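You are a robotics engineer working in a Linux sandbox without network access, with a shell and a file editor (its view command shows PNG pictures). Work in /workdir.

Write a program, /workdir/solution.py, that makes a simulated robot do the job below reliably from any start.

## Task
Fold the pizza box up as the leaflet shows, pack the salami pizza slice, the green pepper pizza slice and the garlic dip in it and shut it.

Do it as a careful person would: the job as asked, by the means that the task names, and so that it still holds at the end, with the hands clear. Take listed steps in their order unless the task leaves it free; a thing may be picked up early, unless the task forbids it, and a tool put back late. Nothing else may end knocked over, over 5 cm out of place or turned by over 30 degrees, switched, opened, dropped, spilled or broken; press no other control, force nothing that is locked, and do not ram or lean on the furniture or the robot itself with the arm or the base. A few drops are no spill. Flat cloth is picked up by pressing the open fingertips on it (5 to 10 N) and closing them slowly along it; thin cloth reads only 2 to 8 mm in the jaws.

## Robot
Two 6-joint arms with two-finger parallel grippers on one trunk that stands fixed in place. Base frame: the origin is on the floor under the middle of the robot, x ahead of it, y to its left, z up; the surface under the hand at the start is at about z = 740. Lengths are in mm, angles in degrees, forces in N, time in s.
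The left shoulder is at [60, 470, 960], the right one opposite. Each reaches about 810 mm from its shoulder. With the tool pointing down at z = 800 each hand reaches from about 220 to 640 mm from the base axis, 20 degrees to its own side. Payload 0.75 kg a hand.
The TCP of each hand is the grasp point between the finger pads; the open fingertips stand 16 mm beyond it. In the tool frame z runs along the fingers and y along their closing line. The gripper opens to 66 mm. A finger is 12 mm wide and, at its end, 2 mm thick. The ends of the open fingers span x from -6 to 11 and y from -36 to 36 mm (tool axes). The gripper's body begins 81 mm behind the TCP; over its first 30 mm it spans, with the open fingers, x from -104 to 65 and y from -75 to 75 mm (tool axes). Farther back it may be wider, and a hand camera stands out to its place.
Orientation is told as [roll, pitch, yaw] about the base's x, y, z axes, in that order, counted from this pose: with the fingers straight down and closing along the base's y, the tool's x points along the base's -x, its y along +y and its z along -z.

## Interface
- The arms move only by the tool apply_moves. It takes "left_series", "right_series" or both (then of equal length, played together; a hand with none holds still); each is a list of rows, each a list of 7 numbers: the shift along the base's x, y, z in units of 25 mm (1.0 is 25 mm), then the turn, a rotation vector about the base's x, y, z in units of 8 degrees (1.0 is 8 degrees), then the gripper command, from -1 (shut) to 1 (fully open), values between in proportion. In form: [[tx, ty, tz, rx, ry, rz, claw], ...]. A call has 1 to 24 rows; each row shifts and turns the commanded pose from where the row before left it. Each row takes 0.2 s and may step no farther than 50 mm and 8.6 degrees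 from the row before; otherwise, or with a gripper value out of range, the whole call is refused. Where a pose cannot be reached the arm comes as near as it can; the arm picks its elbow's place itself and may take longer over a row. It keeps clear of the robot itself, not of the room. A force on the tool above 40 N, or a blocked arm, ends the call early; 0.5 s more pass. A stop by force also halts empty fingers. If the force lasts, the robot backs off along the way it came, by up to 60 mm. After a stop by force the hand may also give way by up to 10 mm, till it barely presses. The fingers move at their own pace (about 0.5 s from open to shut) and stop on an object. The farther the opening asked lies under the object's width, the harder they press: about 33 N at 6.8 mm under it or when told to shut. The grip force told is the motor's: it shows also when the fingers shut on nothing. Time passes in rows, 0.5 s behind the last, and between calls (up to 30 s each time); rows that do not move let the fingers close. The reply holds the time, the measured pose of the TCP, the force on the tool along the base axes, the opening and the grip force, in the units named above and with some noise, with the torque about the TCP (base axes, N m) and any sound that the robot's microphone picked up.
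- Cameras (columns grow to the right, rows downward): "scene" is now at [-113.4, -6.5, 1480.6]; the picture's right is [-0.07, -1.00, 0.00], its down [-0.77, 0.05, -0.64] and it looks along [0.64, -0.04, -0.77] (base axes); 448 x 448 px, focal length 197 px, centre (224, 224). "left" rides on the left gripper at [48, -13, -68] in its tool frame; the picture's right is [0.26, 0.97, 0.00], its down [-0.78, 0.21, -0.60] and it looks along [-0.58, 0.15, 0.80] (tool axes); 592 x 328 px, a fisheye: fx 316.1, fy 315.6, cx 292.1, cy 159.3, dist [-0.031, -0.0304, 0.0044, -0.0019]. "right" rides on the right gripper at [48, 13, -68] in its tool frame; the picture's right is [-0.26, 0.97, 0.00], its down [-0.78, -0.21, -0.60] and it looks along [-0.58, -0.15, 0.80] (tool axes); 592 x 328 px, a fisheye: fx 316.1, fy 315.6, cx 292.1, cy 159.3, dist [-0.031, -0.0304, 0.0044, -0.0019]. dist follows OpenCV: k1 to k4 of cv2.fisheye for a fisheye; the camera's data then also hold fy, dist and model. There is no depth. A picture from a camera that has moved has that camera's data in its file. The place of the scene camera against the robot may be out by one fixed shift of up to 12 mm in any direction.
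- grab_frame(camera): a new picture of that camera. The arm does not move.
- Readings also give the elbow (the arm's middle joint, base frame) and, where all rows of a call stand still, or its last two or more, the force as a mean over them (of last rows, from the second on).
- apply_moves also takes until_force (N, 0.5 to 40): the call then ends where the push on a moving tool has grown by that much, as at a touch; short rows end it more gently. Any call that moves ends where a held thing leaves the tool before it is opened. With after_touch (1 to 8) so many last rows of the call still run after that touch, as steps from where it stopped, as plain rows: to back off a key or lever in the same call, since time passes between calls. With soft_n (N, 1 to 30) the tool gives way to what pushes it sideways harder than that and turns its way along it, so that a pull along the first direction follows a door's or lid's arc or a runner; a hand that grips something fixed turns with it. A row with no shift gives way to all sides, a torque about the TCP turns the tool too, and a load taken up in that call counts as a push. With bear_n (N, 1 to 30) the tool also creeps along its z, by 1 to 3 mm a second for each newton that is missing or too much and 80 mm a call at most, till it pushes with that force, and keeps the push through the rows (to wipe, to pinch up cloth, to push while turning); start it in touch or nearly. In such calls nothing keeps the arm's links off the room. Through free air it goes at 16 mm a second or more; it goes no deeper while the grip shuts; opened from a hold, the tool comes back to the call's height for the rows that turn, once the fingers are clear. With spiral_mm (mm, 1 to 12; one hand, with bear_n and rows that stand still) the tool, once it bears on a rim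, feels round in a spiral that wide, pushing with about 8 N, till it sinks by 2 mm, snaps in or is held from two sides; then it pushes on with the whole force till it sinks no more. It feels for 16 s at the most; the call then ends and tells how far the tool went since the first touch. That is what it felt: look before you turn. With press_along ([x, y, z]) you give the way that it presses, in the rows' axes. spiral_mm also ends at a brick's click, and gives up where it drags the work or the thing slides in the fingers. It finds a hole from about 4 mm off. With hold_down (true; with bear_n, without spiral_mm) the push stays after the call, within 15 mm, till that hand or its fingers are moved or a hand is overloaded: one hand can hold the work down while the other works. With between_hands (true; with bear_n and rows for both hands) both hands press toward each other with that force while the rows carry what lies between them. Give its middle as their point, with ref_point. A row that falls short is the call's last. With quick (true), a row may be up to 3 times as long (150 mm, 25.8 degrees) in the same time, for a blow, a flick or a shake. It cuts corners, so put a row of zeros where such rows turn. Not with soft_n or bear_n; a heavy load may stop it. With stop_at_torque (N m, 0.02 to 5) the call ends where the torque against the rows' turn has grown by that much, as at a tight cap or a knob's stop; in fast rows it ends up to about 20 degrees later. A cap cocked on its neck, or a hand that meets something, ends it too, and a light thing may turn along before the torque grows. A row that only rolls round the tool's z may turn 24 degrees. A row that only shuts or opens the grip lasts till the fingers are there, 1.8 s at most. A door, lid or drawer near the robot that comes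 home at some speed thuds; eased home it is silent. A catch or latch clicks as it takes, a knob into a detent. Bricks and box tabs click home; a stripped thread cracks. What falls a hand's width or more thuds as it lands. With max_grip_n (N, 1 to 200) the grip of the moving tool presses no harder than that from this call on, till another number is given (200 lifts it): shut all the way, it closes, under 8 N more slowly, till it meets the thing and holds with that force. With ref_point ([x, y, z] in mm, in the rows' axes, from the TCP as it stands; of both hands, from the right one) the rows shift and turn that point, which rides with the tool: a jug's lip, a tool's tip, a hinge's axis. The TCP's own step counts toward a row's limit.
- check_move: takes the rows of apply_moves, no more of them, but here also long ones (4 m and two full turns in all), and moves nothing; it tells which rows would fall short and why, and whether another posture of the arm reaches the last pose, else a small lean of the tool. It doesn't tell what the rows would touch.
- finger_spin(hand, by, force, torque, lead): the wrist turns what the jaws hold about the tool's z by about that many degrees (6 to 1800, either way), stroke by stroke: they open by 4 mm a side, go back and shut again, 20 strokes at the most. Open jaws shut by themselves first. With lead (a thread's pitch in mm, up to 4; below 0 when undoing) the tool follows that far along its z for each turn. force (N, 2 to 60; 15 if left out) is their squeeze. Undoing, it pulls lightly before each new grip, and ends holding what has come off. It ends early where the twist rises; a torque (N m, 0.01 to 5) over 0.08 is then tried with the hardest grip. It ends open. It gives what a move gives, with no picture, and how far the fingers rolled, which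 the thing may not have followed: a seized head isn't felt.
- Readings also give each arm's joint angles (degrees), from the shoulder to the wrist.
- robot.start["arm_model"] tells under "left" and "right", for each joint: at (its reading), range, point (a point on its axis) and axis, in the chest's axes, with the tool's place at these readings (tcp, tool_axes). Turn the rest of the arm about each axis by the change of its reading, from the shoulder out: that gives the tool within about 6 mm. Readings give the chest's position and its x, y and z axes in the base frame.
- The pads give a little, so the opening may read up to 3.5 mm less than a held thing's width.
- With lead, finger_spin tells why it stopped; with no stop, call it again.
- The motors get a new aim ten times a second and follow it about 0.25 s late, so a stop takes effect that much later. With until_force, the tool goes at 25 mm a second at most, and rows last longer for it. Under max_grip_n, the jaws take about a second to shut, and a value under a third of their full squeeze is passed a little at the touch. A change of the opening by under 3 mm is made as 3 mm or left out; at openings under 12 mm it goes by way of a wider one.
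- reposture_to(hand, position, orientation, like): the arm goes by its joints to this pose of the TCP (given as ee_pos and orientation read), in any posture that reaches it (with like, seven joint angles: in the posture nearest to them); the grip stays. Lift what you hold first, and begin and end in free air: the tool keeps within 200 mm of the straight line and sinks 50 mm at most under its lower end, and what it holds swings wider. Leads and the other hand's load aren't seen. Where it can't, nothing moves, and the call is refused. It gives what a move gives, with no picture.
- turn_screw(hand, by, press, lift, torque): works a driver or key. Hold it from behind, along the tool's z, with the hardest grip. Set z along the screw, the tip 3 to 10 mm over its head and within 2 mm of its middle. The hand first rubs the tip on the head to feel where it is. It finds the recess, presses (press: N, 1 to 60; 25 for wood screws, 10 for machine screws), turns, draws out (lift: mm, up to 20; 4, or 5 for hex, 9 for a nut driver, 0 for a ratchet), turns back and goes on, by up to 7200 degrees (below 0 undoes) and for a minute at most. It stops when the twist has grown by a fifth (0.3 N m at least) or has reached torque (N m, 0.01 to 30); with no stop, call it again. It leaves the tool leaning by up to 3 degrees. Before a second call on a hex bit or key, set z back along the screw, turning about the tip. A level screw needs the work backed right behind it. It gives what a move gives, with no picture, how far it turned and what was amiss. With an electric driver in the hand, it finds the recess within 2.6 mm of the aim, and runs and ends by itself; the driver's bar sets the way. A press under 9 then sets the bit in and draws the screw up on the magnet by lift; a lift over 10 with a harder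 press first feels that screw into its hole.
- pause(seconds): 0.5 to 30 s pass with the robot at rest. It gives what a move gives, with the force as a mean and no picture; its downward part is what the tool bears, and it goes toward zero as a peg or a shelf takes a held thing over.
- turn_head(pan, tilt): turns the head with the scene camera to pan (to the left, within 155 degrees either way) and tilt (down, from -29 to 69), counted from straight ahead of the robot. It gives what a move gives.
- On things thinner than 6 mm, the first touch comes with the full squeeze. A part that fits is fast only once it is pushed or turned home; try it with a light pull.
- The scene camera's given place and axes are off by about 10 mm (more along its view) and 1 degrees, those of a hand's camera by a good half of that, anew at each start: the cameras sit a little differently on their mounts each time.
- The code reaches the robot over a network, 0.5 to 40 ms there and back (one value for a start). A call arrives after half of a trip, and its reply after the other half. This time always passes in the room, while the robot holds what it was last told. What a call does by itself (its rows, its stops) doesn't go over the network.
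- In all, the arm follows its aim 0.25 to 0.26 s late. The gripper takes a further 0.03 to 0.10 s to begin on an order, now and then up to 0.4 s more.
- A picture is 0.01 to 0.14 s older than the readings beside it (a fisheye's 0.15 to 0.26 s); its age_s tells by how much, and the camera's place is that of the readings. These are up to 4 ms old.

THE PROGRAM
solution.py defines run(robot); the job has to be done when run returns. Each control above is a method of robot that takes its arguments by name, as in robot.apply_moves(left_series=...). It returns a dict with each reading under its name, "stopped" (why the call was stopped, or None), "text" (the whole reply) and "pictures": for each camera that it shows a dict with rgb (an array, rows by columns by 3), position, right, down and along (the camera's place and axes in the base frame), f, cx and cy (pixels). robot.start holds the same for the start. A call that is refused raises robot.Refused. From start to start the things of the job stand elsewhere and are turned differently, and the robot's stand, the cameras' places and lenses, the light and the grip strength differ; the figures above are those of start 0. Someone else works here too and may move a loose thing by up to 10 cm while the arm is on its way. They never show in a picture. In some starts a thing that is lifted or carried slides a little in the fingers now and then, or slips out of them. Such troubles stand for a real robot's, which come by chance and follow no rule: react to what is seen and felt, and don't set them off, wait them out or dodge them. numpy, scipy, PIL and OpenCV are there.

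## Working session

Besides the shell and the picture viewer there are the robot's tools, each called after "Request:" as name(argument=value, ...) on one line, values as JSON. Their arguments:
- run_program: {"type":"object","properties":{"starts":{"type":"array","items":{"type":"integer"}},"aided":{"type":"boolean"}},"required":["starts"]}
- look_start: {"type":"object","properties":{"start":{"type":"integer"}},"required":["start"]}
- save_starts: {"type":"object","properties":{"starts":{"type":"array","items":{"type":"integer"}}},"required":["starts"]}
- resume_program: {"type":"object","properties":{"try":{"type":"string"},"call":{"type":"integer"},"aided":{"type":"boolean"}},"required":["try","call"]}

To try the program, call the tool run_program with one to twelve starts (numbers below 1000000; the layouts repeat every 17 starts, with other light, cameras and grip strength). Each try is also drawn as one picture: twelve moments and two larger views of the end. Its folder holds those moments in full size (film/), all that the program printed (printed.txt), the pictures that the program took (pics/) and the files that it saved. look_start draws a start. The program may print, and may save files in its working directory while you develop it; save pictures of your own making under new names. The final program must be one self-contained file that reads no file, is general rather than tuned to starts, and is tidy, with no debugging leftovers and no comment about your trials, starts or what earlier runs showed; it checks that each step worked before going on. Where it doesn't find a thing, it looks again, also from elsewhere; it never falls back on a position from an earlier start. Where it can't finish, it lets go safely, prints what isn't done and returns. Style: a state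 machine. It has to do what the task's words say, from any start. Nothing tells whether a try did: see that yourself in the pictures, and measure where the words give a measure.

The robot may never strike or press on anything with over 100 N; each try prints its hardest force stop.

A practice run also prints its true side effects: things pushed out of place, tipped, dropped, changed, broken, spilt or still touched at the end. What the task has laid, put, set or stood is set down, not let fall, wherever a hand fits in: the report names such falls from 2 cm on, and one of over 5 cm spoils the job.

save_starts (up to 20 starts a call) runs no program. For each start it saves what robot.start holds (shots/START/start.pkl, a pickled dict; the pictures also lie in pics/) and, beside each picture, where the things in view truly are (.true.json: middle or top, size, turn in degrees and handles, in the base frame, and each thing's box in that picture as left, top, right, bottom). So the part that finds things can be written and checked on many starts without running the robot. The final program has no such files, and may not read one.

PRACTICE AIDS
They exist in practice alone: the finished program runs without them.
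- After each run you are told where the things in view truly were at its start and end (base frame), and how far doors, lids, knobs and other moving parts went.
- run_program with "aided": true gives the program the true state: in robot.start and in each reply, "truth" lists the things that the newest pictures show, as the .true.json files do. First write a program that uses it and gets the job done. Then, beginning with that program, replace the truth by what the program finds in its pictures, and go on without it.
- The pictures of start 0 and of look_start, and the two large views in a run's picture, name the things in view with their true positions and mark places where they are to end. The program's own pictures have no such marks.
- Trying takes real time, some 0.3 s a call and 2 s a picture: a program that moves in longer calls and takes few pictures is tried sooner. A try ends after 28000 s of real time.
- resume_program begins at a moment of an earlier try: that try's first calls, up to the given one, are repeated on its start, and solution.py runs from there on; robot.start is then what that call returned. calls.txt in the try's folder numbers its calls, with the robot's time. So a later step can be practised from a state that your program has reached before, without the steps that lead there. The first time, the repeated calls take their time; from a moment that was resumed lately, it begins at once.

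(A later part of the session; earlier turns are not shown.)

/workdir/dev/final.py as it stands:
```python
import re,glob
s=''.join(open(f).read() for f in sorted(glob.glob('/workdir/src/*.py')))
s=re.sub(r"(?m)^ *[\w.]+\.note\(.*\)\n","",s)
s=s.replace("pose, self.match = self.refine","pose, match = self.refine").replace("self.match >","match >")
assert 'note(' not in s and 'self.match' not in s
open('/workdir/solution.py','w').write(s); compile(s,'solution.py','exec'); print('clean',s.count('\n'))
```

```bash
cd /workdir && cat src/f_tray.py src/g_lid.py
```

```text
# ---------------------------------------------------------------- ears and the front wall

def axes_from(fingers, closing):
    """Tool axes with the fingers pointing one way and closing along another."""
    closing = unit(closing - (closing @ fingers) * fingers)
    return np.column_stack([np.cross(closing, fingers), closing, fingers])


def facing(toward, lean):
    """Tool axes that lean away from a level direction, with the camera's side up and the jaws across it."""
    R = axes_from(toward * sin(lean) - UP * cos(lean), np.cross(UP, toward))
    return R if R[:, 0] @ toward > 0 else R @ rot_z(180)


def either_way(hand, poses):
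    """The poses, or the same with the hand turned round, whichever suits the arm better."""
    return max(poses, [(p, R @ rot_z(180)) for p, R in poses], key=hand.ease)


def pin_poses(belief, hand, spot, least=20):
    """The way down for a shut hand that leans toward its own shoulder."""
    point = belief.place(vec(*spot, 3))
    back = hand.homeward(point)
    leans = [axes_from(-UP * cos(lean) - back * sin(lean), np.cross(back, UP)) for lean in range(least, 41, 5)]
    return max(([(point + 75 * UP, R), (point, R)] for R in leans), key=lambda poses: min(11, hand.ease(poses)))


def pin(belief, hand, spot, force, least=20):
    """Press the card to the table."""
    point, R = pin_poses(belief, hand, spot, least)[-1]
    hand.travel(point + 8 * UP, R, width=0).settle(3)
    hand.move(point - UP, force=-3 * UP, rows=2).move(point, force=-force * UP, rows=2).run()


def ear_poses(belief, hand, name, angles):
    side, end = (1 if '+' in name else -1), (1 if 'back' in name else -1)
    poses = []
    for angle in angles:
        R, origin = belief.panel(name, **{name: angle})
        poses.append((origin + R @ vec(side * 118, end * 123, 0), axes_from(-side * R[:, 0], R[:, 2])))
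    return either_way(hand, poses)


def fold_ear(belief, hand, name, angle, hold):
    """Take an ear by its faces and turn it well past square, so that it springs back to square."""
    start = belief.angle(name)
    there, back = np.linspace(start, angle, int(abs(angle - start) / 8) + 2), np.linspace(angle, 0.58 * angle, 8)[1:]
    poses = ear_poses(belief, hand, name, np.r_[there, back])
    point, R = poses[0]
    hand.travel(point - 32 * R[:, 2], R, width=30).settle().move(point).settle()
    hand.move(width=0, rows=4).attempt(max_grip_n=CARD_GRIP)
    hand.note('ear')
    for point, R in poses[1:len(there)]:
        hand.move(point, R, turn=8.2)
    hand.attempt()
    hand.wait(hold)
    hand.note('turned')
    for point, R in poses[len(there):]:
        hand.move(point, R, turn=8.2)
    hand.move(width=22, rows=2).move(point - 32 * R[:, 2]).attempt()


def wall_grip(belief, hand, motion):
    """The hand's poses in that grip on a standing side wall with which it best follows a motion of the box.

    `motion` gives, for the wall on either side, the rotations and origins that the box is to go through.
    The poses end where the arm can follow no farther.
    """
    options = []
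    for name, s in (('side+', 1), ('side-', -1)):
        turn, origin = belief.panel(name)
        for v, lean, flip in itertools.product((0, -40, 40), (0, -20, 20), (0, 180)) if belief.angle(name) > 65 else ():
            spot = belief.local(origin + turn @ vec(s * 115, v, 0))
            held = rot_z(-belief.x[38]) @ axes_from(turn @ vec(-s * cos(lean), sin(lean), 0), turn[:, 2]) @ rot_z(flip)
            poses = [(place + R @ spot, R @ held) for R, place in motion(s)]
            margins = [min(25, margin) for margin in hand.margins(poses) if margin > 4]
            options.append((len(margins), margins[-1:], poses[:len(margins)]))
    return max(options, key=lambda option: option[:2])[2]


def take_wall(hand, poses):
    if len(poses) < 2:
        raise Trouble('no wall of the box is within reach')
    point, R = poses[0]
    hand.travel(point - 40 * R[:, 2], R, width=40, height=90).settle().move(point).settle()
    hand.move(width=0, rows=4).attempt(max_grip_n=CARD_GRIP)


def leave_wall(hand):
    hand.move(width=40, rows=3).move(hand.goal() - 50 * hand.aim[1][:, 2]).attempt()


def carry(belief, hand, way):
    """Slide the box by a side wall along a way of poses, as far as one grip allows."""
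    poses = wall_grip(belief, hand, lambda s: [(rot_z(yaw), vec(x, y, belief.x[39])) for x, y, yaw in way])
    take_wall(hand, poses)
    for point, R in poses[1:]:
        hand.move(point, R, turn=8)
    hand.move(rows=2).attempt()
    belief.x[36:39] = way[len(poses) - 1]
    belief.loosen(6, 3)
    leave_wall(hand)


def drag(belief, hand, goal):
    """Slide the flat blank to a place under the fingertips."""
    shift = np.r_[goal[:2] - belief.x[36:38], 0]
    ways = [pin_poses(belief, hand, spot, 0) for spot in ((0, 0), (40, 0), (-40, 0), (0, -50))]
    point, R = max(ways, key=lambda way: min(10, hand.ease(way + [(way[1][0] + shift, way[1][1])])))[1]
    hand.travel(point + 8 * UP, R, width=40).settle(3).move(point, force=-10 * UP, rows=3)
    hand.move(point + shift, force=-10 * UP + 4 * unit(shift), step=15).move(force=-10 * UP).move(hand.goal() + 70 * UP)
    belief.x[36:38] += 0.8 * shift[:2]
    belief.loosen(8 + norm(shift) / 12, 5)
    hand.run(True)


def tipping(belief, hand):
    """The hand's poses on a side wall with the blank flat, and with that side lifted."""
    def rolled(s):
        turns = [rot_z(belief.x[38]) @ rot_y(-s * angle) for angle in (0, 10)]
        return [(R, belief.place(vec(-s * 105, 0, 0)) + R @ vec(s * 105, 0, 0)) for R in turns]
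    return wall_grip(belief, hand, rolled)


class Front:
    """The moves of one hand on the front wall, its top strip and the inner wall."""

    LEAN = 33
    KEYS = [((-205, 2), LEAN), ((-205, 75), LEAN), ((-130, 40), LEAN), ((-110, 70), 28), ((-60, 53), 28), ((-75, 20), -8),
            ((-88, 70), 0)]

    def __init__(self, belief, hand):
        self.belief, self.hand = belief, hand
        self.inward = belief.direction(vec(0, 1, 0))
        options = [belief.direction(axes_from(vec(sin(lean), 0, -cos(lean)), vec(0, way, 0)))
                   for lean in (0, -8, 8, -16, 16, -24, 24) for way in (1, -1)]
        self.upright = max(options, key=lambda R: min(8, self.ease(R)))
        self.inner = np.sign(self.upright[:, 1] @ self.inward)

    def ease(self, upright):
        return self.hand.ease([(self.belief.place(vec(0, *spot)), rot(self.belief.direction(vec(outward, 0, 0))) @ upright)
                               for spot, outward in self.KEYS])

    def lean(self, outward):
        return rot(self.belief.direction(vec(outward, 0, 0))) @ self.upright

    def touch(self, front, top, inner, lever, off=HALF_CARD):
        turn, origin = self.belief.panel('inner', front=front, top=top, inner=inner)
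        return origin + turn @ vec(0, -147.5 - lever, -off)

    def push(self, inward, down):
        return inward * self.inward - down * UP

    def angles(self):
        return vec(*[self.belief.angle(name) for name in ('front', 'top', 'inner')])

    def bear(self, front, top, inner, lever, force, rows=1):
        """Put the outer finger under the plate at these angles; while the plate is flatter than the pad, its end rests on it."""
        slope = front + top + inner
        gap = (45.5 - lever) * math.tan(math.radians(max(0, 90 - self.LEAN - slope)))
        self.hand.move(self.touch(front, top, inner, lever, HALF_CARD + gap), rows=rows,
                       force=self.push(force * sin(slope), -force * cos(slope)))

    def holding_pose(self):
        return self.belief.place(vec(0, -110, 3)), facing(-self.inward, 35)

    def hold_down(self, helper):
        """The other hand reaches between the ears and presses the front wall to the table."""
        point, R = self.holding_pose()
        helper.travel(point + 12 * UP - 4 * self.inward, R, width=0, height=90).settle(3)
        helper.move(point - UP, force=-3 * UP, rows=2).move(point, force=self.push(-4, 24), rows=2).run()

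    def scoop(self, helper):
        """While the other hand tips the blank, the outer finger slips under the end of the inner wall."""
        hand = self.hand
        hand.travel(self.belief.place(vec(0, -208, 9)), self.lean(self.LEAN), at=fingertip(30, -self.inner), width=30).settle(3)
        poses = tipping(self.belief, helper)
        take_wall(helper, poses)
        helper.move(*poses[1], rows=3).run()
        hand.move(self.belief.place(vec(0, -204, 3))).settle().move(self.belief.place(vec(0, -186, 3)), rows=3)
        hand.move(self.belief.place(vec(0, -185, 7))).run()
        hand.note('under')
        helper.move(*poses[0], rows=3)
        leave_wall(helper)

    def bend_top(self):
        """The outer finger bends the plate up on the crease of the top strip, which has to give before the next one."""
        for top in (12, 18, 25, 33, 42, 52, 62):
            self.bear(0, top, min(12, top / 2), np.interp(top, (10, 60), (37, 26)), 7, rows=2)
        self.hand.run()
        self.hand.note('bent')
        for top in (45, 30, 18):
            self.bear(0, top, 0, 35, 0)
        self.hand.run()

    def raise_wall(self):
        for front, top in ((2, 30), (8, 42), (16, 50), (27, 52), (38, 52), (50, 52), (62, 52), (74, 52), (84, 52)):
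            self.bear(front, top, 8, np.interp(front, (8, 38), (33, 25)), 5, rows=2 if front < 40 else 1)
        self.hand.run()
        self.hand.note('raised')
        for front, top, lever in ((68, 42, 27), (52, 32, 30), (36, 22, 33)):
            self.bear(front, top, 0, lever, 0)
        self.hand.move(self.hand.goal() - 10 * self.inward).move(self.hand.goal() - 40 * self.hand.aim[1][:, 2]).run()

    def straddle(self, top, inner, lean, down, squeeze, lever=33):
        """The inner fingertip bears on the inner wall while the outer finger backs the front wall."""
        tip = self.touch(90, top, inner, lever)
        _, v, z = self.belief.local(tip)
        width = (v + 93) / cos(lean) if lean > 0 else (v + 93) * cos(lean) + (z - 50) * sin(lean)
        self.hand.move(tip, self.lean(lean), at=fingertip(width, self.inner), width=max(0, width - squeeze),
                       force=self.push(2, down), rows=2)

    def roll_over(self):
        """The inner finger rolls the inner wall over the ears and down; the outer one backs the front wall."""
        hand, start = self.hand, self.angles()
        hand.travel(self.touch(*start, 32) - 22 * self.inward, self.lean(28), at=fingertip(48, self.inner), width=44,
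                    height=110).settle()
        for front, top, inner, lean in ((45, 28, 2, 28), (58, 36, 4, 28), (70, 44, 6, 26), (80, 52, 8, 22),
                                        (85, 62, 10, 18), (87, 74, 11, 14), (88, 86, 12, 10)):
            push, slope = 2 + top / 14, front + top + inner
            hand.move(self.touch(front, top, inner + start[2], 30), self.lean(lean), rows=2,
                      force=self.push(push * sin(slope), -push * cos(slope)))
        hand.attempt(max_grip_n=200)
        hand.note('up')
        for inner, lean, down in ((20, 5, 11), (32, 0, 11), (43, -5, 9), (53, -8, 7)):
            self.straddle(97, inner, lean, down, 0)
        hand.attempt()
        hand.note('down')

    def roll_again(self):
        """A wall that has sprung open stays curled: the outer finger stands it up, the inner one comes down behind it."""
        def wall(angle):
            turn, origin = self.belief.panel('front', front=angle)
            return origin + turn @ vec(0, -128, -HALF_CARD)

        hand, (front, _, inner) = self.hand, self.angles()
        hand.travel(wall(front) - 15 * self.inward, self.lean(38), at=fingertip(66, -self.inner), width=66, height=110).settle(3)
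        for angle in np.linspace(front, 90, 6):
            hand.move(wall(angle), force=self.push(2, 0))
        hand.attempt(max_grip_n=200)
        hand.note('up')
        for top, lean, down in ((62, 25, 3), (74, 15, 7), (86, 4, 9), (97, -8, 7)):
            self.straddle(top, min(inner, 53), lean, down, 0)
        hand.attempt()
        hand.note('down')

    def take_lower(self, lever):
        """Loosen the jaws, slide down the walls and shut them again, lifting the tabs off the floor."""
        hand = self.hand
        self.straddle(84, 86, -2, 0, -11)
        hand.move(rows=2)
        self.straddle(84, 86, -5, 2, -11, lever)
        hand.attempt()
        hand.note('lower')
        for top, inner, lean in ((84, 86, -5), (78, 96, 1), (76, 104, 7)):
            self.straddle(top, inner, lean, -2, 14, lever)
            hand.attempt()
            hand.note('again%d' % inner)

    def tuck(self):
        """The jaws bring the inner wall in and push its tabs home, till they click."""
        hand = self.hand
        for top, inner, lean, down in ((92, 68, -6, 2), (84, 82, -2, 0), (78, 94, 2, 0), (76, 104, 6, 0)):
            self.straddle(top, inner, lean, down, 9)
            hand.attempt()
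            hand.note('in%d' % inner)
        for again, lever in enumerate((33, 39, 40, 40)):
            if again:
                self.take_lower(lever)
            for lean, down in ((0, 8), (-8, 20 + 2 * again)) if hand.opening() < 11 else ():
                self.straddle(90, 90, lean, down, 9, lever)
                hand.attempt()
                hand.note('home')
            if hand.clicks:
                break
        self.straddle(90, 90, 0, 0, 9, lever)
        hand.move(at=TIP, width=30, rows=2).move(hand.goal() + 60 * UP).attempt()


# ---------------------------------------------------------------- the lid

def front_pose(belief, u=0):
    return belief.place(vec(u, -86, 53)), facing(belief.direction(vec(0, 1, 0)), 30)


def press_front(belief, hand, force, u=0):
    """Both fingertips press on top of the rolled front wall."""
    point, R = front_pose(belief, u)
    hand.travel(point + 10 * UP, R, at=vec(-2.3, 0, 16), width=24, height=100).settle(3)
    hand.move(point, force=-3 * UP, rows=2).move(force=-force * UP, rows=2).attempt()


class Lid:
    """The moves of one hand on the back wall and the lid. Their angle is the sum of both creases."""

    NOSE = vec(7.6, 0, 16)

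    def __init__(self, belief, hand):
        self.belief, self.hand = belief, hand
        self.forward = belief.direction(vec(0, -1, 0))

    def angle(self):
        return self.belief.angle('back') + self.belief.angle('lid')

    def spot(self, angle, along):
        back = min(angle - self.belief.angle('lid'), 90)
        turn, origin = self.belief.panel('lid', back=back, lid=angle - back)
        return origin + turn @ vec(0, 140.5 + along, -HALF_CARD)

    def lifting(self):
        options = []
        for name, s in (('wing+', 1), ('wing-', -1)):
            poses = []
            for angle in (0, 10, 20, 30, 40, 50, 60, 70, 55, 40, 25):
                turn, origin = self.belief.panel(name, back=angle * 0.85, lid=angle * 0.15, **{name: 90})
                lag = 15 + angle / 4
                poses.append((origin + turn @ vec(s * 111, 232, 0), axes_from(turn @ vec(-s * cos(lag), -sin(lag), 0), turn[:, 2])))
            options.append(either_way(self.hand, poses))
        return max(options, key=self.hand.ease)

    def lift(self):
        """Take a wing by its faces and lift the lid off the table with it."""
        poses = self.lifting()
        take_wall(self.hand, poses)
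        for point, R in poses[1:]:
            self.hand.move(point, R)
        self.hand.attempt()
        leave_wall(self.hand)

    def contact(self, angle):
        """The pose of the shut fingers that bear on the lid from behind; while it is low, its end rests on their flank.

        They keep sliding toward the hinge, so that their friction holds the box down.
        """
        lean = np.interp(angle, (15, 40, 100, 180), (28, 40, 40, 22))
        depth, slope = np.interp(angle, (10, 25, 60, 90, 130, 180), (28, 34, 34, 38, 58, 68)), max(angle, 101 - lean)
        return self.spot(angle, 173) - depth * (UP * sin(slope) - self.forward * cos(slope)), facing(self.forward, lean)

    def ease(self):
        point, R = self.contact(15)
        return self.hand.ease([(point - 40 * self.forward, R)] + [self.contact(angle) for angle in (15, 45, 75, 105, 135, 160, 180)])

    def lean_on(self, angle, force=2.0, rows=1):
        self.hand.move(*self.contact(angle), at=self.NOSE, rows=rows, force=force * (self.forward * sin(angle) + UP * cos(angle)))

    def get_under(self):
        point, R = self.contact(self.angle())
        self.hand.travel(point - 40 * self.forward, R, at=self.NOSE, width=0).settle(4)
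        self.hand.move(point, rows=2)

    def push(self, start, end):
        for angle in np.linspace(start, end, int(abs(end - start) / 6) + 2)[1:]:
            self.lean_on(angle)
        return self.hand

    def enter(self, start, end, what):
        """Push on, but no farther if the lid does not give way."""
        hand = self.push(start, end)
        if not hand.attempt() or hand.point()[2] - hand.goal()[2] > 6:
            hand.note('jam')
            raise Trouble('%s stands on the wall' % what)

    def tuck_wings(self):
        self.push(self.angle(), 125).run()
        self.enter(125, 138, 'a wing')
        self.enter(138, 150, 'a wing')
        self.hand.note('a150')

    def tuck_flap(self, helper):
        """The other hand bends the flap in and goes down with it, till its edge is behind the front wall."""
        def face(angle, bend, along):
            turn, origin = self.belief.panel('flap', back=90, lid=angle - 90, flap=bend)
            return origin + turn @ vec(0, 313.6 + along, -HALF_CARD)

        helper.move(helper.goal() + 8 * UP)
        helper.move(face(160, 104, 28) + 45 * self.forward, facing(-self.forward, 35), at=self.NOSE, rows=3).settle()
        self.push(150, 160).run()
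        for angle, along, onward in ((160, 28, 163), (163, 29, 166), (166, 29, 170)):
            helper.move(face(angle, 108, along), force=-2 * self.forward, rows=3).run()
            helper.note('guide')
            self.lean_on(onward, 3, 2)
            self.hand.run()
            self.hand.note('a%d' % onward)
        helper.move(helper.goal() + 50 * self.forward + 20 * UP, rows=4).run(True)
        self.enter(170, 174, 'the flap')
        self.hand.note('a174')

    def press_home(self):
        hand = self.push(174, 180)
        self.lean_on(182, 14, 3)
        hand.move(hand.goal() - 4 * self.forward, force=-14 * UP - 4 * self.forward, rows=3).attempt()
        hand.note('down')
        hand.wait(25)
        hand.move(hand.goal() + 30 * UP, rows=10).move(hand.goal() + 60 * (UP - self.forward)).run(True)
        hand.note('off')
```

```bash
cd /workdir && cat src/h_room.py src/i_food.py
```

```text
# ---------------------------------------------------------------- the table

class Room:
    """A map from the scene camera: where the table is and what stands on it."""

    CELL, CORNER, SHAPE = 5.0, vec(100, -1000), (400, 220)
    STAND = 125

    def __init__(self, view):
        self.offset = np.zeros(2)
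        colour = np.dstack([self.from_above(view, view.colour[..., k]) for k in range(3)])
        tint = colour / (colour.sum(2, keepdims=True) + 1)
        green = (tint[..., 1] > tint[..., 0] + 0.05) & (tint[..., 1] > tint[..., 2] + 0.02) & (colour[..., 1] > 50)
        if green.any():
            green &= np.linalg.norm(tint - np.median(tint[green], 0), axis=2) < 0.06
        green = green.astype(np.uint8)
        _, labels, stats, _ = cv2.connectedComponentsWithStats(self.opened(green, 3))
        patches = (labels > 0) & (stats[labels, cv2.CC_STAT_AREA] > 2000)
        if not patches.any():
            raise Trouble('the table is not in view')
        hull = cv2.convexHull(cv2.findNonZero(patches.astype(np.uint8)))
        self.top = cv2.fillConvexPoly(np.zeros(self.SHAPE, np.uint8), hull, 1)
        self.taken = self.top * (1 - green)
        self.depth = self.distances(self.top) - self.distances(1 - self.top)
        self.gaps = self.board = None

    def cells(self, points):
        return (points[..., :2] - self.offset - self.CORNER) / self.CELL

    def from_above(self, view, image):
        x, y = np.meshgrid(np.arange(self.SHAPE[1]) + 0.5, np.arange(self.SHAPE[0]) + 0.5)
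        xy = np.stack([x, y], -1) * self.CELL + self.CORNER
        return sample(image, view.project(np.dstack([xy, np.full(self.SHAPE, TABLE)])))

    def distances(self, mask):
        return cv2.distanceTransform(mask, cv2.DIST_L2, 5) * self.CELL

    @staticmethod
    def opened(mask, size):
        return cv2.morphologyEx(mask, cv2.MORPH_OPEN, np.ones((size, size), np.uint8))

    def outline(self, view, belief):
        return shadow(lambda points: (view.on_level(view.project(points), TABLE)[:, :2] - self.CORNER) / self.CELL,
                      belief.frames(), self.SHAPE)

    def find_box(self, view, belief, around, leeway):
        """The pose at which the card, folded as far as it is, best covers the brown on the table."""
        card = (self.from_above(view, card_mask(view)) * self.top).astype(np.float32)
        if self.gaps is not None:
            card = np.where(self.gaps > 0, card, np.minimum(card, 0))
        column, row = self.SHAPE[1] // 2, self.SHAPE[0] // 2
        for turns in (range(-leeway, leeway + 1, 5), range(-4, 5)):
            matches = []
            for yaw in turns:
                shape = self.outline(view, belief.variant(np.r_[self.CORNER + self.CELL * vec(column, row), around + yaw]))
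                kernel = 2.0 * shape - cv2.dilate(shape, np.ones((11, 11), np.uint8))
                x, y, width, height = cv2.boundingRect((kernel != 0).astype(np.uint8))
                score = cv2.filter2D(card, -1, kernel[y:y + height, x:x + width], anchor=(column - x, row - y),
                                     borderType=cv2.BORDER_CONSTANT) / abs(kernel).sum()
                matches.append((score.max(), around + yaw, cv2.minMaxLoc(score)[3]))
            likeness, around, (column, row) = max(matches)
        if likeness < 0.4:
            raise Trouble('the box is not in view')
        return np.r_[self.CORNER + self.CELL * vec(column, row), wrap(around)]

    def mark_things(self, view, belief):
        """All on the table that is neither its top nor the box is to be kept clear of."""
        box = cv2.dilate(self.outline(view, belief), np.ones((5, 5), np.uint8))
        things = self.opened(self.taken * (1 - box), 7)
        wood = things * (self.from_above(view, view.warmth) > 0.07)
        if not wood.any():
            raise Trouble('the food is not in view')
        self.gaps = self.distances(1 - things)
        self.board = self.CORNER + self.CELL * np.median(cv2.findNonZero(wood).reshape(-1, 2), 0)

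    def bare(self, points):
        """Which of these points lie on free table."""
        at = self.cells(points)
        return (sample(self.depth, at) > 15) & (sample(self.gaps, at) > 15)

    def backdrop(self, view):
        """Which pixels of a picture have free table behind them."""
        pixels = np.dstack(np.meshgrid(np.arange(2, view.width, 4.0), np.arange(2, view.height, 4.0)))
        return cv2.resize(self.bare(view.on_level(pixels, TABLE)).astype(np.float32), (view.width, view.height))

    def inside(self, points):
        """How far the worst of these points lies inside the table's edge."""
        return sample(self.depth, self.cells(np.atleast_2d(points))).min()

    def clearance(self, points):
        """How far the worst of these points is from the things on the table and from the robot's stand."""
        at = self.cells(points).clip(1, np.array(self.SHAPE[::-1]) - 1)
        return min(sample(self.gaps, at).min(), points[:, 0].min() - self.STAND + 15)

    def slack(self, card, pose):
        """By how much the card, given as points in the box's frame, is clear of things and safe from falling."""
        return min(self.clearance(card @ rot_z(pose[2]).T + np.r_[pose[:2], 0]) - 15, self.inside(pose[:2]) - 35)

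    def route(self, belief, goal):
        """Poses that take the box to a goal clear of all; a large turn is made where there is room for it."""
        start, card = belief.x[36:39].copy(), belief.local(belief.edge_points())[::3]
        turn = wrap(goal[2] - start[2])
        ways = [(0, [start, np.r_[goal[:2], start[2] + turn]])]
        if abs(turn) > 1:
            middle = (card.min(0) + card.max(0)) * vec(0, 0.5, 0)
            for x, y, angle in itertools.product(range(380, 521, 20), range(-600, -99, 25),
                                                 (turn, turn - 360 * np.sign(turn)) if abs(turn) > 120 else (turn,)):
                arc = [np.r_[vec(x, y) - (rot_z(yaw) @ middle)[:2], yaw] for yaw in start[2] + np.linspace(0, angle, 13)]
                ways.append((norm(arc[0] - start) + norm(arc[-1][:2] - goal[:2]) + abs(angle),
                             [start] + arc + [np.r_[goal[:2], start[2] + angle]]))
        needed, best = min(10, self.slack(card, start), self.slack(card, goal)) - 3, (-math.inf, None)
        for _, stops in sorted(ways, key=lambda way: way[0]):
            if min(self.slack(card, stop) for stop in stops) > best[0]:
                way = [a + (b - a) * t for a, b in zip(stops, stops[1:])
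                       for t in np.linspace(0, 1, int(max(norm((b - a)[:2]) / 22, abs(b - a)[2] / 5.5)) + 2)[1:]]
                best = max(best, (min(self.slack(card, pose) for pose in way), [start] + way), key=lambda pair: pair[0])
            if best[0] >= needed:
                break
        if best[0] < needed - 20:
            raise Trouble('there is no room to move the box')
        return best[1]


# ---------------------------------------------------------------- the food

def cheese(x, y):
    return np.where((abs(y) < (x + 75) / 4 - 3) & (x < 17), 0.0, np.nan)


def salami_pattern(x, y):
    """Redness of a thing's top round the place where it is gripped; a slice's crust lies toward x."""
    return cheese(x, y) + sum(np.clip((radius + 1 - np.hypot(x - a, y - b)) / 2, 0, 1)
                              for a, b, radius in ((-24, 2.5, 9), (10.7, 9.8, 9.6), (2.2, -8.8, 8.6)))


def pepper_pattern(x, y):
    return cheese(x, y) - sum(np.clip(1.4 - abs(np.hypot(x - a, y - b) - 7.2) / 2, 0, 1)
                              * ((x - a) * cos(gap) + (y - b) * sin(gap) < 3)
                              for a, b, gap in ((-30, 0.6, 55), (4.5, 9.7, 92), (-3.6, -9.5, -5)))


def dip_pattern(x, y):
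    radius = np.hypot(x, y)
    return np.where(abs(radius - 25.5) < 7, np.clip(radius - 25.5, -1, 1), np.nan)


class Food:
    """A thing to pack. Its pose is the middle of its top where it is gripped, and its turn."""

    CARRY = 82

    def __init__(self, name, pattern, slot, likeness, height=15.5, width=39.0, depth=11.5, grip=7):
        self.name, self.pattern, self.slot = name, pattern, vec(*slot, 2 * HALF_CARD + height)
        self.likeness, self.height, self.width, self.depth, self.grip = likeness, height, width, depth, grip
        self.round = pattern is dip_pattern
        self.pose = self.taking = self.placing = None

    def find(self, view, support):
        """The pose at which the thing shows in a picture, lying at about this level; None if it does not."""
        redness = np.where(view.light > 55, view.warmth - 0.1, 0).astype(np.float32)
        corner = view.on_level(view.centre, support + self.height) - vec(260, 260, 0)
        x, y = np.meshgrid(*[np.arange(0, 520, 2.0)] * 2)
        above = sample(redness, view.project(corner + np.dstack([x, y, 0 * x])))
        x, y = np.meshgrid(*[np.arange(-56, 57, 2.0)] * 2)
        matches = []
        for turn in range(0, 1 if self.round else 360, 8):
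            pattern = self.pattern(x * cos(turn) + y * sin(turn), y * cos(turn) - x * sin(turn))
            mean = np.isfinite(pattern) / np.isfinite(pattern).sum()
            pattern = np.nan_to_num((pattern - np.nanmean(pattern)) / np.nanstd(pattern))
            variance = cv2.filter2D(above ** 2, -1, mean) - cv2.filter2D(above, -1, mean) ** 2
            score = cv2.filter2D(above, -1, pattern * mean) / np.sqrt(variance + 0.02 ** 2)
            matches.append((score.max(), cv2.minMaxLoc(score)[3], turn))
        _, cell, turn = max(matches)
        pose, self.match = self.refine(view, redness, np.r_[corner + 2 * vec(*cell, 0), turn])
        return pose if self.match > self.likeness and abs(pose[2] - support - self.height) < 30 else None

    def refine(self, view, redness, pose):
        x, y = np.meshgrid(*[np.arange(-56, 57, 1.0)] * 2)
        pattern = self.pattern(x, y)
        points, pattern = np.dstack([x, y, 0 * x])[np.isfinite(pattern)], pattern[np.isfinite(pattern)]

        def mismatch(trial):
            pixels = view.project(trial[:3] + points @ rot_z(trial[3]).T)
            shown = view.shows(pixels) & (sample(view.light, pixels) > 55)
            if shown.mean() < 0.6:
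                return 1.0
            cov = np.cov(pattern[shown], sample(redness, pixels[shown]))
            return -cov[0, 1] / math.sqrt((cov[0, 0] + 1e-6) * (cov[1, 1] + 0.02 ** 2))

        best = minimize(mismatch, pose, method='Nelder-Mead',
                        options={'initial_simplex': pose + np.vstack([np.zeros(4), np.diag([2, 2, 5, 4])]), 'xatol': 0.05})
        return best.x, -best.fun

    def lies_in(self, belief, view, pose):
        """Whether the thing seen at this pose lies on the box's floor, at its own place."""
        slot = belief.place(self.slot)
        miss = norm(view.on_level(view.project(pose[:3]), slot[2]) - slot)
        return miss < 13 and pose[2] < slot[2] + 20 and (self.round or abs(wrap(pose[3] - belief.x[38] + 90)) < 12)

    def grips(self, belief, hand):
        """The tool's axes for taking the thing and for setting it down."""
        def leaning(point, turn, lean):
            R = rot(np.cross(UP, hand.homeward(point)) * lean) @ rot_z(turn) @ DOWNWARD
            return [(point - self.depth * UP, R), (np.r_[point[:2], TABLE + self.CARRY + 12], R)]

        start, goal, options = self.pose[:3], belief.place(self.slot), []
        for lean, flip in itertools.product((0, 3, 6, 9, 12, 16, 22, 30), (180, 0)):
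            if self.round:
                last, swing = belief.x[38] + flip, bearing(hand.homeward(goal)) - bearing(hand.homeward(start))
                options.append((leaning(start, last - swing, lean), leaning(goal, last, lean)))
            else:
                options += [(leaning(start, self.pose[3] + flip, lean), leaning(goal, belief.x[38] - 90 + flip, other))
                            for other in (0, 3, 6)]
        taking, placing = max(options, key=lambda pair: min(2, *map(hand.ease, pair)))
        return taking[0][1], placing[0][1]

    def take(self, belief, hand):
        """Close in on the thing by sight and grip it lightly."""
        for _ in range(4):
            R, self.placing = self.grips(belief, hand)
            in_box = abs(belief.local(self.pose[:3])[:2]).max() < 130
            hand.travel(self.pose[:3] + (45 if in_box else 28) * UP, R, width=66).settle()
            before, self.pose = self.pose, self.find(hand.picture(), self.pose[2] - self.height)
            self.note(hand, 'hover', self.pose)
            if self.pose is None:
                raise Trouble('the %s is gone from its place' % self.name)
            if norm(self.pose[:3] - before[:3]) < 8:
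                break
        self.taking = R if self.round else rot_z(self.pose[3] - before[3]) @ R
        hand.move(self.pose[:3] + 14 * UP, self.taking, width=min(66, self.width + 16), rows=2).settle(1.5)
        hand.move(self.pose[:3] - self.depth * UP, rows=4).settle(1.5)
        hand.move(width=0).move(rows=2).run(max_grip_n=self.grip)
        self.note(hand, 'gripped', self.pose)
        if not self.held(hand):
            raise Trouble('the %s is not in the jaws' % self.name)

    def held(self, hand):
        return -20 < hand.opening() - self.width < 12 and hand.reading('finger_force') > 1

    def carry(self, belief, hand):
        """Bring the thing over its place in the box. Returns its pose as seen there."""
        level = max(belief.x[39] + self.CARRY + self.height - self.depth, hand.goal()[2] + 10)
        hand.move(hand.goal() + 10 * UP, rows=2).move(np.r_[hand.goal()[:2], level], step=12)
        hand.swing(np.r_[belief.place(self.slot)[:2], level], self.placing).settle()
        if not self.held(hand):
            raise Trouble('the %s has slipped out' % self.name)
        expected = np.r_[hand.point() + self.depth * UP, belief.x[38] - 90]
        seen = self.find(hand.picture(), expected[2] - self.height)
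        self.note(hand, 'held', seen)
        return seen if seen is not None and norm(seen[:3] - expected[:3]) < 25 else expected

    def put(self, belief, hand, pose):
        """Set the thing down from where it hangs now, and let go."""
        p, R = hand.pose()
        turn, goal = 0 if self.round else wrap(belief.x[38] - 90 - pose[3]), belief.place(self.slot)
        lowest = goal[2] - self.height + pose[2] - hand.point(TIP)[2] + 1
        hand.move(np.r_[goal[:2], pose[2]], rot_z(np.clip(turn, -20, 20)) @ hand.aim[1], at=(pose[:3] - p) @ R)
        hand.move(goal + 20 * UP, step=12).settle(1.5).move(np.r_[goal[:2], max(goal[2], lowest)], rows=5).settle(3)
        self.note(hand, 'set', None)
        hand.move(width=hand.opening() + 11).move(rows=2).move(hand.goal() + 70 * UP, step=15).run(True)
        self.pose = np.r_[goal, belief.x[38] - 90]

    def put_back(self, hand):
        if self.held(hand):
            hand.travel(self.pose[:3] - self.depth * UP, self.taking).attempt()


def foods():
    return [Food('salami pizza slice', salami_pattern, (-34, -22), 0.8),
            Food('green pepper pizza slice', pepper_pattern, (34, -22), 0.68),
            Food('garlic dip', dip_pattern, (0, 45), 0.75, height=24, width=50, depth=14, grip=15)]
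```

```bash
cd /workdir && cat src/j_job.py
```

```text
# ---------------------------------------------------------------- the job

EARS = ('front ear+', 'front ear-', 'back ear-', 'back ear+')
BASE_SPOT, LID_SPOT, LID_END = (0, 20), (0, 215), (0, 300)
FRONT_PLACE, LID_PLACE = (375, -90, 173), (400, 20, 180)

# The angle that a crease should keep by itself and the least that will do; how far and how long it is pressed over.
# Wings must clear the side walls, while the flap stays a little open: its spring is what holds the lid shut.
Fold = collections.namedtuple('Fold', 'goal least first most seconds')
SIDE_FOLD, WING_FOLD, FLAP_FOLD = Fold(82, 76, 141, 142, 30), Fold(88, 86, 150, 165, 8), Fold(80, 76, 139, 155, 4)


def one_of(crease, *angles, spread=8):
    return [{crease: (angle, spread)} for angle in angles]


def chain(creases, *states, spread=7):
    return [{crease: (angle, spread) for crease, angle in zip(creases, state)} for state in states]


ROLLED = chain(('front', 'top', 'inner'), (90, 80, 100), (50, 53, 55), (40, 40, 10), (20, 52, 58))


class Job:
    """A state machine: each state looks, acts, checks the outcome and returns the state to go on with."""

    def __init__(self, robot):
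        self.robot, self.belief, self.room = robot, Belief(), None
        self.left, self.right = Hand(robot, self.belief, 'left'), Hand(robot, self.belief, 'right')
        self.left.partner, self.right.partner = self.right, self.left
        self.guesses, self.lost, self.foods = [{}], True, foods()
        self.state, self.visits, self.troubles = 'survey', collections.Counter(), collections.Counter()

    def run(self):
        while self.state != 'done':
            self.visits[self.state] += 1
            if self.visits[self.state] > 9 or self.troubles[self.state] > 4:
                print('Not done: the step "%s" did not work, and what follows it is left.' % self.state)
                break
            try:
                if self.lost and self.state != 'survey':
                    self.find_again()
                self.state = getattr(self, self.state)()
            except Trouble as trouble:
                print('%s: %s' % (self.state, trouble))
                self.troubles[self.state] += 1
                self.withdraw()
        self.withdraw()

    # ------------------------------------------------------------ looking

    def vantage(self, hand, u, v, z=120, heading=None):
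        point = self.belief.place(vec(u, v, z))
        return hand.vantage(point, -hand.homeward(point) if heading is None else self.belief.direction(vec(*heading, 0)))

    def glance(self, hand):
        """Fit the box to the hand's picture."""
        belief, view = self.belief, hand.picture()
        fit = belief.explain(view, hand.name, hand.joints(), self.guesses, self.room)
        self.note(hand, view, fit)
        if fit.count < 10 or fit.share < 0.7:
            raise Trouble('the box does not look as it should')
        belief.accept(fit)
        belief.aim_camera(view, hand.name, hand.joints(), belief.x)
        hand.aim = hand.pose()
        if all(belief.spread(crease) < 0.75 * spread for crease, (_, spread) in self.guesses[0].items()):
            self.guesses = [{}]
        return view

    def look(self, hand, pose):
        """A glance from a pose, which is asked for anew if the box has moved."""
        for _ in range(3):
            self.go(hand, *pose())
            before, view = self.belief.x[36:38].copy(), self.glance(hand)
            if norm(self.belief.x[36:38] - before) < 20:
                break
        return view

    def peek(self, hand, *where, **heading):
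        return self.look(hand, lambda: self.vantage(hand, *where, **heading))

    def scene(self):
        """A picture of the table with the hands out of the way; the head turns elsewhere after each failure."""
        self.park(self.left, self.right)
        pan, tilt = ((0, 55), (-18, 60), (18, 48))[sum(self.troubles.values()) % 3]
        self.robot.turn_head(pan=pan, tilt=tilt)
        return View(self.robot.grab_frame(camera='scene')['pictures']['scene'])

    def locate(self, view, yaw, leeway):
        pose = self.room.find_box(view, self.belief, yaw, leeway) + np.r_[self.room.offset, 0]
        for index, value, spread in zip((36, 37, 38), pose, (14, 14, 3)):
            self.belief.assume(index, value, spread)
        return pose

    def find_again(self):
        """Seek the box about the way round it was, and then turned any other way."""
        view, yaw = self.scene(), self.belief.x[38]
        try:
            self.locate(view, yaw, 45)
            self.peek(self.right, 0, 0, 150)
        except Trouble:
            self.locate(view, yaw + 180, 135)
            self.peek(self.right, 0, 0, 150)
        self.lost = False

    def measure(self, name, standing):
        """A flap's angle, looked at from one place after another till it shows well."""
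        for out in (-40, 15, -70, 45) if standing else (15, -40, 45, -70):
            if out == 15 or self.right.ease([Flap(self.belief, self.right, name).hover(out)]) > 0:
                self.look(self.right, lambda: Flap(self.belief, self.right, name).hover(out))
                if self.belief.spread(name) < 5:
                    break
        self.guesses = [{}]
        return self.belief.angle(name)

    def seek(self, food):
        """Look for a thing where it was seen last, or on the board, and then ever farther round that place."""
        middle = self.room.board + self.room.offset if food.pose is None else food.pose[:2]
        for step in sorted(itertools.product(range(-270, 271, 90), range(-440, 441, 110)), key=norm):
            x, y = middle + step
            pose = self.left.vantage(vec(max(x, 275), y + 90, TABLE + 130), vec(0, -1, 0))
            if x > 200 and self.room.inside(vec(x, y)) > 0 and self.left.ease([pose]) > 2:
                self.go(self.left, *pose)
                found = food.find(self.left.picture(), TABLE + 8)
                food.note(self.left, 'seek', found)
                if found is not None:
                    food.pose = found
                    return
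        raise Trouble('the %s is not to be found' % food.name)

    # ------------------------------------------------------------ moving the hands and the box

    def park(self, *hands):
        for hand in hands:
            point = vec(310, 560 * SIDE[hand.name], 940)
            if norm(hand.goal(TIP) - point) > 30:
                hand.move(*hand.leaning_out(hand.goal(TIP) - 15 * hand.aim[1][:, 2], hand.aim[1], TIP), at=TIP)
                hand.travel(point, DOWNWARD, width=66, height=130).run(True)

    def go(self, hand, point, R):
        """Take an empty hand to a pose; the other one makes way unless it holds the box down."""
        other = hand.partner
        if not other.force.any() and norm((other.goal(TIP) - point)[:2]) < 350:
            self.park(other)
        if hand.force.any():
            hand.move(hand.goal() + 25 * UP)
        hand.travel(point, R, width=66).run(True)

    def withdraw(self):
        """Let go of whatever is held and take both hands away."""
        self.lost = True
        for hand in (self.right, self.left):
            for _ in range(3):
                try:
                    hand.forget()
                    hand.move(width=min(66, hand.opening() + 12), rows=2).attempt()
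                    self.park(hand)
                    break
                except Trouble as trouble:
                    print('withdrawing: %s' % trouble)

    def hold(self, spot):
        if not self.left.presses_at(self.belief.place(vec(*spot, 3))):
            self.peek(self.left, 0, 320 if spot[1] > 100 else -60)
            pin(self.belief, self.left, spot, 26)

    def flat(self):
        return max(self.belief.angle('side+'), self.belief.angle('side-')) < 65

    def best_pose(self, need, usual):
        """The pose near a usual one that leaves the next step most reach and room (None: as it is), and its cost."""
        belief, now = self.belief, self.belief.x[36:39]
        card, flat, usual = belief.local(belief.edge_points())[::3], self.flat(), vec(*usual)

        def distance(pose):
            return norm(pose[:2] - usual[:2]) / 20 + (0 if flat else abs(wrap(pose[2] - usual[2])) / 8)

        def cost(pose):
            slack = self.room.slack(card, pose) - 10
            return distance(pose) + max(0, 10 - (min(slack, need(belief.variant(pose))) if slack > -20 else slack - 60))

        least, best = cost(now) - 5, None
        yaws = [now[2]] if flat else usual[2] + np.arange(-24, 25, 8)
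        for pose in sorted((vec(usual[0] + dx, usual[1] + dy, yaw) for dx in range(-75, 136, 15)
                            for dy in range(-120, 121, 20) for yaw in yaws), key=distance):
            if distance(pose) > least:
                break
            if (value := cost(pose)) < least:
                least, best = value, pose
        return best, least

    def arrange(self, need, *usual):
        for _ in range(4):
            goal, _ = self.best_pose(need, usual)
            if goal is None:
                return
            self.park(self.left)
            self.peek(self.right, 0, 0)
            if self.flat():
                drag(self.belief, self.right, goal)
            else:
                carry(self.belief, self.right, self.room.route(self.belief, goal))
            self.peek(self.right, 0, 0)

    def flap_need(self, name, spot):
        def need(belief):
            flap = Flap(belief, self.right, name)
            return min(flap.ease(), self.left.ease(pin_poses(belief, self.left, spot)),
                       self.room.inside(flap.place(flap.length + 8, 0)))
        return need

    def ears_need(self, belief):
        return min(self.left.ease(pin_poses(belief, self.left, LID_END)),
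                   *[self.right.ease(ear_poses(belief, self.right, name, (0, 55, 110, 165))) for name in EARS])

    def front_need(self, belief):
        front = Front(belief, self.left)
        return min(front.ease(front.upright) + 2, self.right.ease([front.holding_pose()]), self.left.ease([front_pose(belief)]),
                   *[self.room.inside(belief.place(vec(u, 0, 0))) + 20 for u in (-88, 88)])

    def lid_need(self, belief):
        lid = Lid(belief, self.right)
        slots = [(belief.place(food.slot + 70 * UP), DOWNWARD) for food in self.foods if not food.round]
        return min(lid.ease(), self.right.ease(lid.lifting()), self.left.ease([front_pose(belief)]), self.left.ease(slots) + 5)

    def crease(self, name, fold, spot, *usual):
        """Crack a flat flap, sweep it up and press it over, till it stays at the goal by itself."""
        def flap():
            return Flap(self.belief, self.right, name)

        presses, end = 0, fold.first
        for _ in range(14):
            if self.guesses == [{}]:
                self.arrange(self.flap_need(name, spot), *usual)
            self.hold(spot)
            angle = self.measure(name, presses or self.belief.angle(name) > 78)
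            if angle >= (fold.goal if presses < 3 else fold.least):
                return
            if self.best_pose(self.flap_need(name, spot), usual)[0] is not None:
                continue
            if angle < 14:
                self.guesses = one_of(name, 28, 4)
                flap().crack()
            elif angle < 62:
                self.guesses = one_of(name, 70, 45, 22)
                flap().sweep(140)
            elif presses < 4:
                end = min(fold.most, end + (fold.goal + 3 - angle) / 0.7) if presses else end
                self.guesses, presses = one_of(name, fold.goal + 4, 70, 45), presses + 1
                flap().press_over(end, fold.seconds)
            else:
                break
        raise Trouble('the %s does not stay up' % name)

    # ------------------------------------------------------------ the states

    def survey(self):
        view = self.scene()
        self.room = room = Room(view)
        pose = self.locate(view, 0, 180)
        room.mark_things(view, self.belief)
        for u, v, z, heading in ((0, 0, 170, (0.7, 0.7)), (0, -40, 120, (0.8, -0.6)), (20, 60, 110, (-0.2, 1))):
            self.peek(self.right, u, v, z, heading=heading)
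        room.offset, self.lost = self.belief.x[36:38] - pose[:2], False
        return 'fold_sides'

    def fold_sides(self):
        usual = (420, -285, 0)
        for name in sorted(('side+', 'side-'), key=lambda side: (side not in self.guesses[0],
                                                                 self.best_pose(self.flap_need(side, LID_SPOT), usual)[1])):
            if self.belief.angle(name) < SIDE_FOLD.least or name in self.guesses[0]:
                self.crease(name, SIDE_FOLD, LID_SPOT, *usual)
                for end in ('front ear', 'back ear'):
                    self.belief.expect(end + name[-1], -6, 5)
        return 'fold_ears'

    def fold_ears(self):
        for name in EARS:
            s, end = (1 if '+' in name else -1), (1 if 'back' in name else -1)
            for attempt in range(4):
                if self.belief.angle(name) > 86 and name not in self.guesses[0]:
                    break
                self.arrange(self.ears_need, 405, -295, 0)
                self.hold(LID_END)
                self.guesses = one_of(name, self.belief.angle(name), -35, spread=6)
                self.peek(self.right, s * -10, end * 70, 75, heading=(s * 0.8, end * 0.6))
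                self.guesses = one_of(name, self.belief.angle(name), 60, 92)
                fold_ear(self.belief, self.right, name, 160 + 2 * attempt, 8 + 7 * attempt)
                self.guesses = one_of(name, 92, 60, 0, spread=6)
                self.peek(self.right, s * -10, end * 70, 75, heading=(s * 0.8, end * 0.6))
                self.guesses = [{}]
            else:
                raise Trouble('the %s does not stay in' % name)
        return 'raise_front'

    def face_front(self):
        self.peek(self.left, 0, -220, 130, heading=(0, 1))

    def raise_front(self):
        belief, left, right = self.belief, self.left, self.right
        self.arrange(self.front_need, *FRONT_PLACE)
        self.peek(right, 0, -60)
        self.peek(left, 0, -240, 110, heading=(0, 1))
        front = Front(belief, left)
        self.guesses = chain(('front', 'top', 'inner'), (33, 33, 0), (0, 30, 0), (33, 0, 0), (0, 0, 0))
        front.scoop(right)
        front.hold_down(right)
        front.bend_top()
        right.move(right.goal() + 20 * UP).move(right.goal() + 60 * UP + 60 * front.inward).run(True)
        pin(belief, right, (0, 45), 24, 15)
        front.raise_wall()
        self.face_front()
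        return 'roll_front' if belief.angle('front') > 18 else 'raise_front'

    def roll_front(self):
        belief, left = self.belief, self.left
        self.arrange(self.front_need, *FRONT_PLACE)
        if not self.right.presses_at(belief.place(vec(0, 45, 3))):
            self.peek(self.right, 0, 0)
            pin(belief, self.right, (0, 45), 24, 15)
            self.face_front()
        if not left.clicks:
            self.guesses, front = ROLLED, Front(belief, left)
            if front.angles().sum() < 110:
                front.roll_over()
            else:
                front.roll_again()
            front.tuck()
            self.guesses = ROLLED[:1] if left.clicks else ROLLED
            self.face_front()
        return 'lock_front' if left.clicks else 'roll_front'

    def lock_front(self):
        for u, force in ((0, 22), (35, 26), (-35, 26)):
            if self.left.clicks < 2 or u == 0:
                press_front(self.belief, self.left, force, u)
                self.left.move(self.left.goal() + 30 * UP, rows=2).run()
        for crease in ('front', 'top', 'inner', 'side+', 'side-', 'front ear+', 'front ear-'):
            self.belief.expect(crease, 90, 1.5)
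        self.guesses = [{}]
        self.park(self.left)
        return 'crease_lid'

    def crease_lid(self):
        for name, fold, usual in (('wing+', WING_FOLD, (430, -70, 180)), ('wing-', WING_FOLD, (420, -20, 173)),
                                  ('flap', FLAP_FOLD, (420, -40, 175))):
            if self.belief.angle(name) < fold.least or name in self.guesses[0]:
                self.crease(name, fold, BASE_SPOT, *usual)
        return 'raise_lid'

    def behind_lid(self):
        if self.guesses == [{}]:
            self.guesses = [{crease: (self.belief.angle(crease), 4) for crease in ('back', 'lid')}]
        self.peek(self.right, 0, 340, 170 + self.belief.angle('back'), heading=(0, -1))

    def steady_front(self):
        self.peek(self.left, 0, -150, heading=(0, 1))
        press_front(self.belief, self.left, 22)

    def raise_lid(self):
        lid = Lid(self.belief, self.right)
        if lid.angle() < 10:
            self.arrange(self.lid_need, *LID_PLACE)
        self.steady_front()
        self.behind_lid()
        lid = Lid(self.belief, self.right)
        if lid.angle() < 10:
            self.guesses = chain(('back', 'lid'), (14, 0), (0, 0), spread=4)
            lid.lift()
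        elif lid.angle() < 22:
            self.guesses = chain(('back', 'lid'), (32, 0), (30, 15), (14, 0))
            lid.get_under()
            lid.push(lid.angle(), 100)
            lid.push(100, 20).move(self.right.goal() - 50 * lid.forward).attempt()
        else:
            return 'pack'
        self.behind_lid()
        return 'pack' if lid.angle() >= 22 else 'raise_lid'

    def pack(self):
        belief, left = self.belief, self.left
        self.arrange(self.lid_need, *LID_PLACE)
        view = self.peek(left, 0, -110, 135, heading=(0, 1))
        for food in self.foods:
            pose = food.find(view, TABLE + 3)
            food.note(left, 'in box', pose)
            if pose is None or not food.lies_in(belief, view, pose):
                break
        else:
            return 'shut'
        self.seek(food)
        self.behind_lid()
        food.take(belief, left)
        try:
            pose = food.carry(belief, left)
            self.glance(self.right)
            food.put(belief, left, pose)
        except Trouble:
            food.put_back(left)
            raise
        return 'pack'

    def shut(self):
        belief, right = self.belief, self.right
        if Lid(belief, right).angle() < 150:
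            self.steady_front()
        self.behind_lid()
        lid = Lid(belief, right)
        self.guesses = [{'back': (88, 1.5), 'lid': (angle, 5)} for angle in (90, 74, 55)] + chain(('back', 'lid'), (55, 40), (40, 20))
        try:
            lid.get_under()
            if lid.angle() < 150:
                lid.tuck_wings()
                lid.tuck_flap(self.left)
            lid.press_home()
        finally:
            for crease, sprung_back in (('back', 50), ('lid', 40)):
                belief.expect(crease, sprung_back, 8)
        self.peek(right, 110, 20, 200, heading=(-1, 0))
        return 'done' if lid.angle() > 172 else 'shut'


def run(robot):
    Job(robot).run()
```

```bash
cd /workdir && python3 dev/final.py && (python3 -m pyflakes solution.py 2>/dev/null || echo "no pyflakes") && grep -n "note\|truth\|open(\|pickle" solution.py | head; awk 'length>130' solution.py | wc -l; cp solution.py dev/clean_v1.py
```

```text
clean 2007
no pyflakes
4
```

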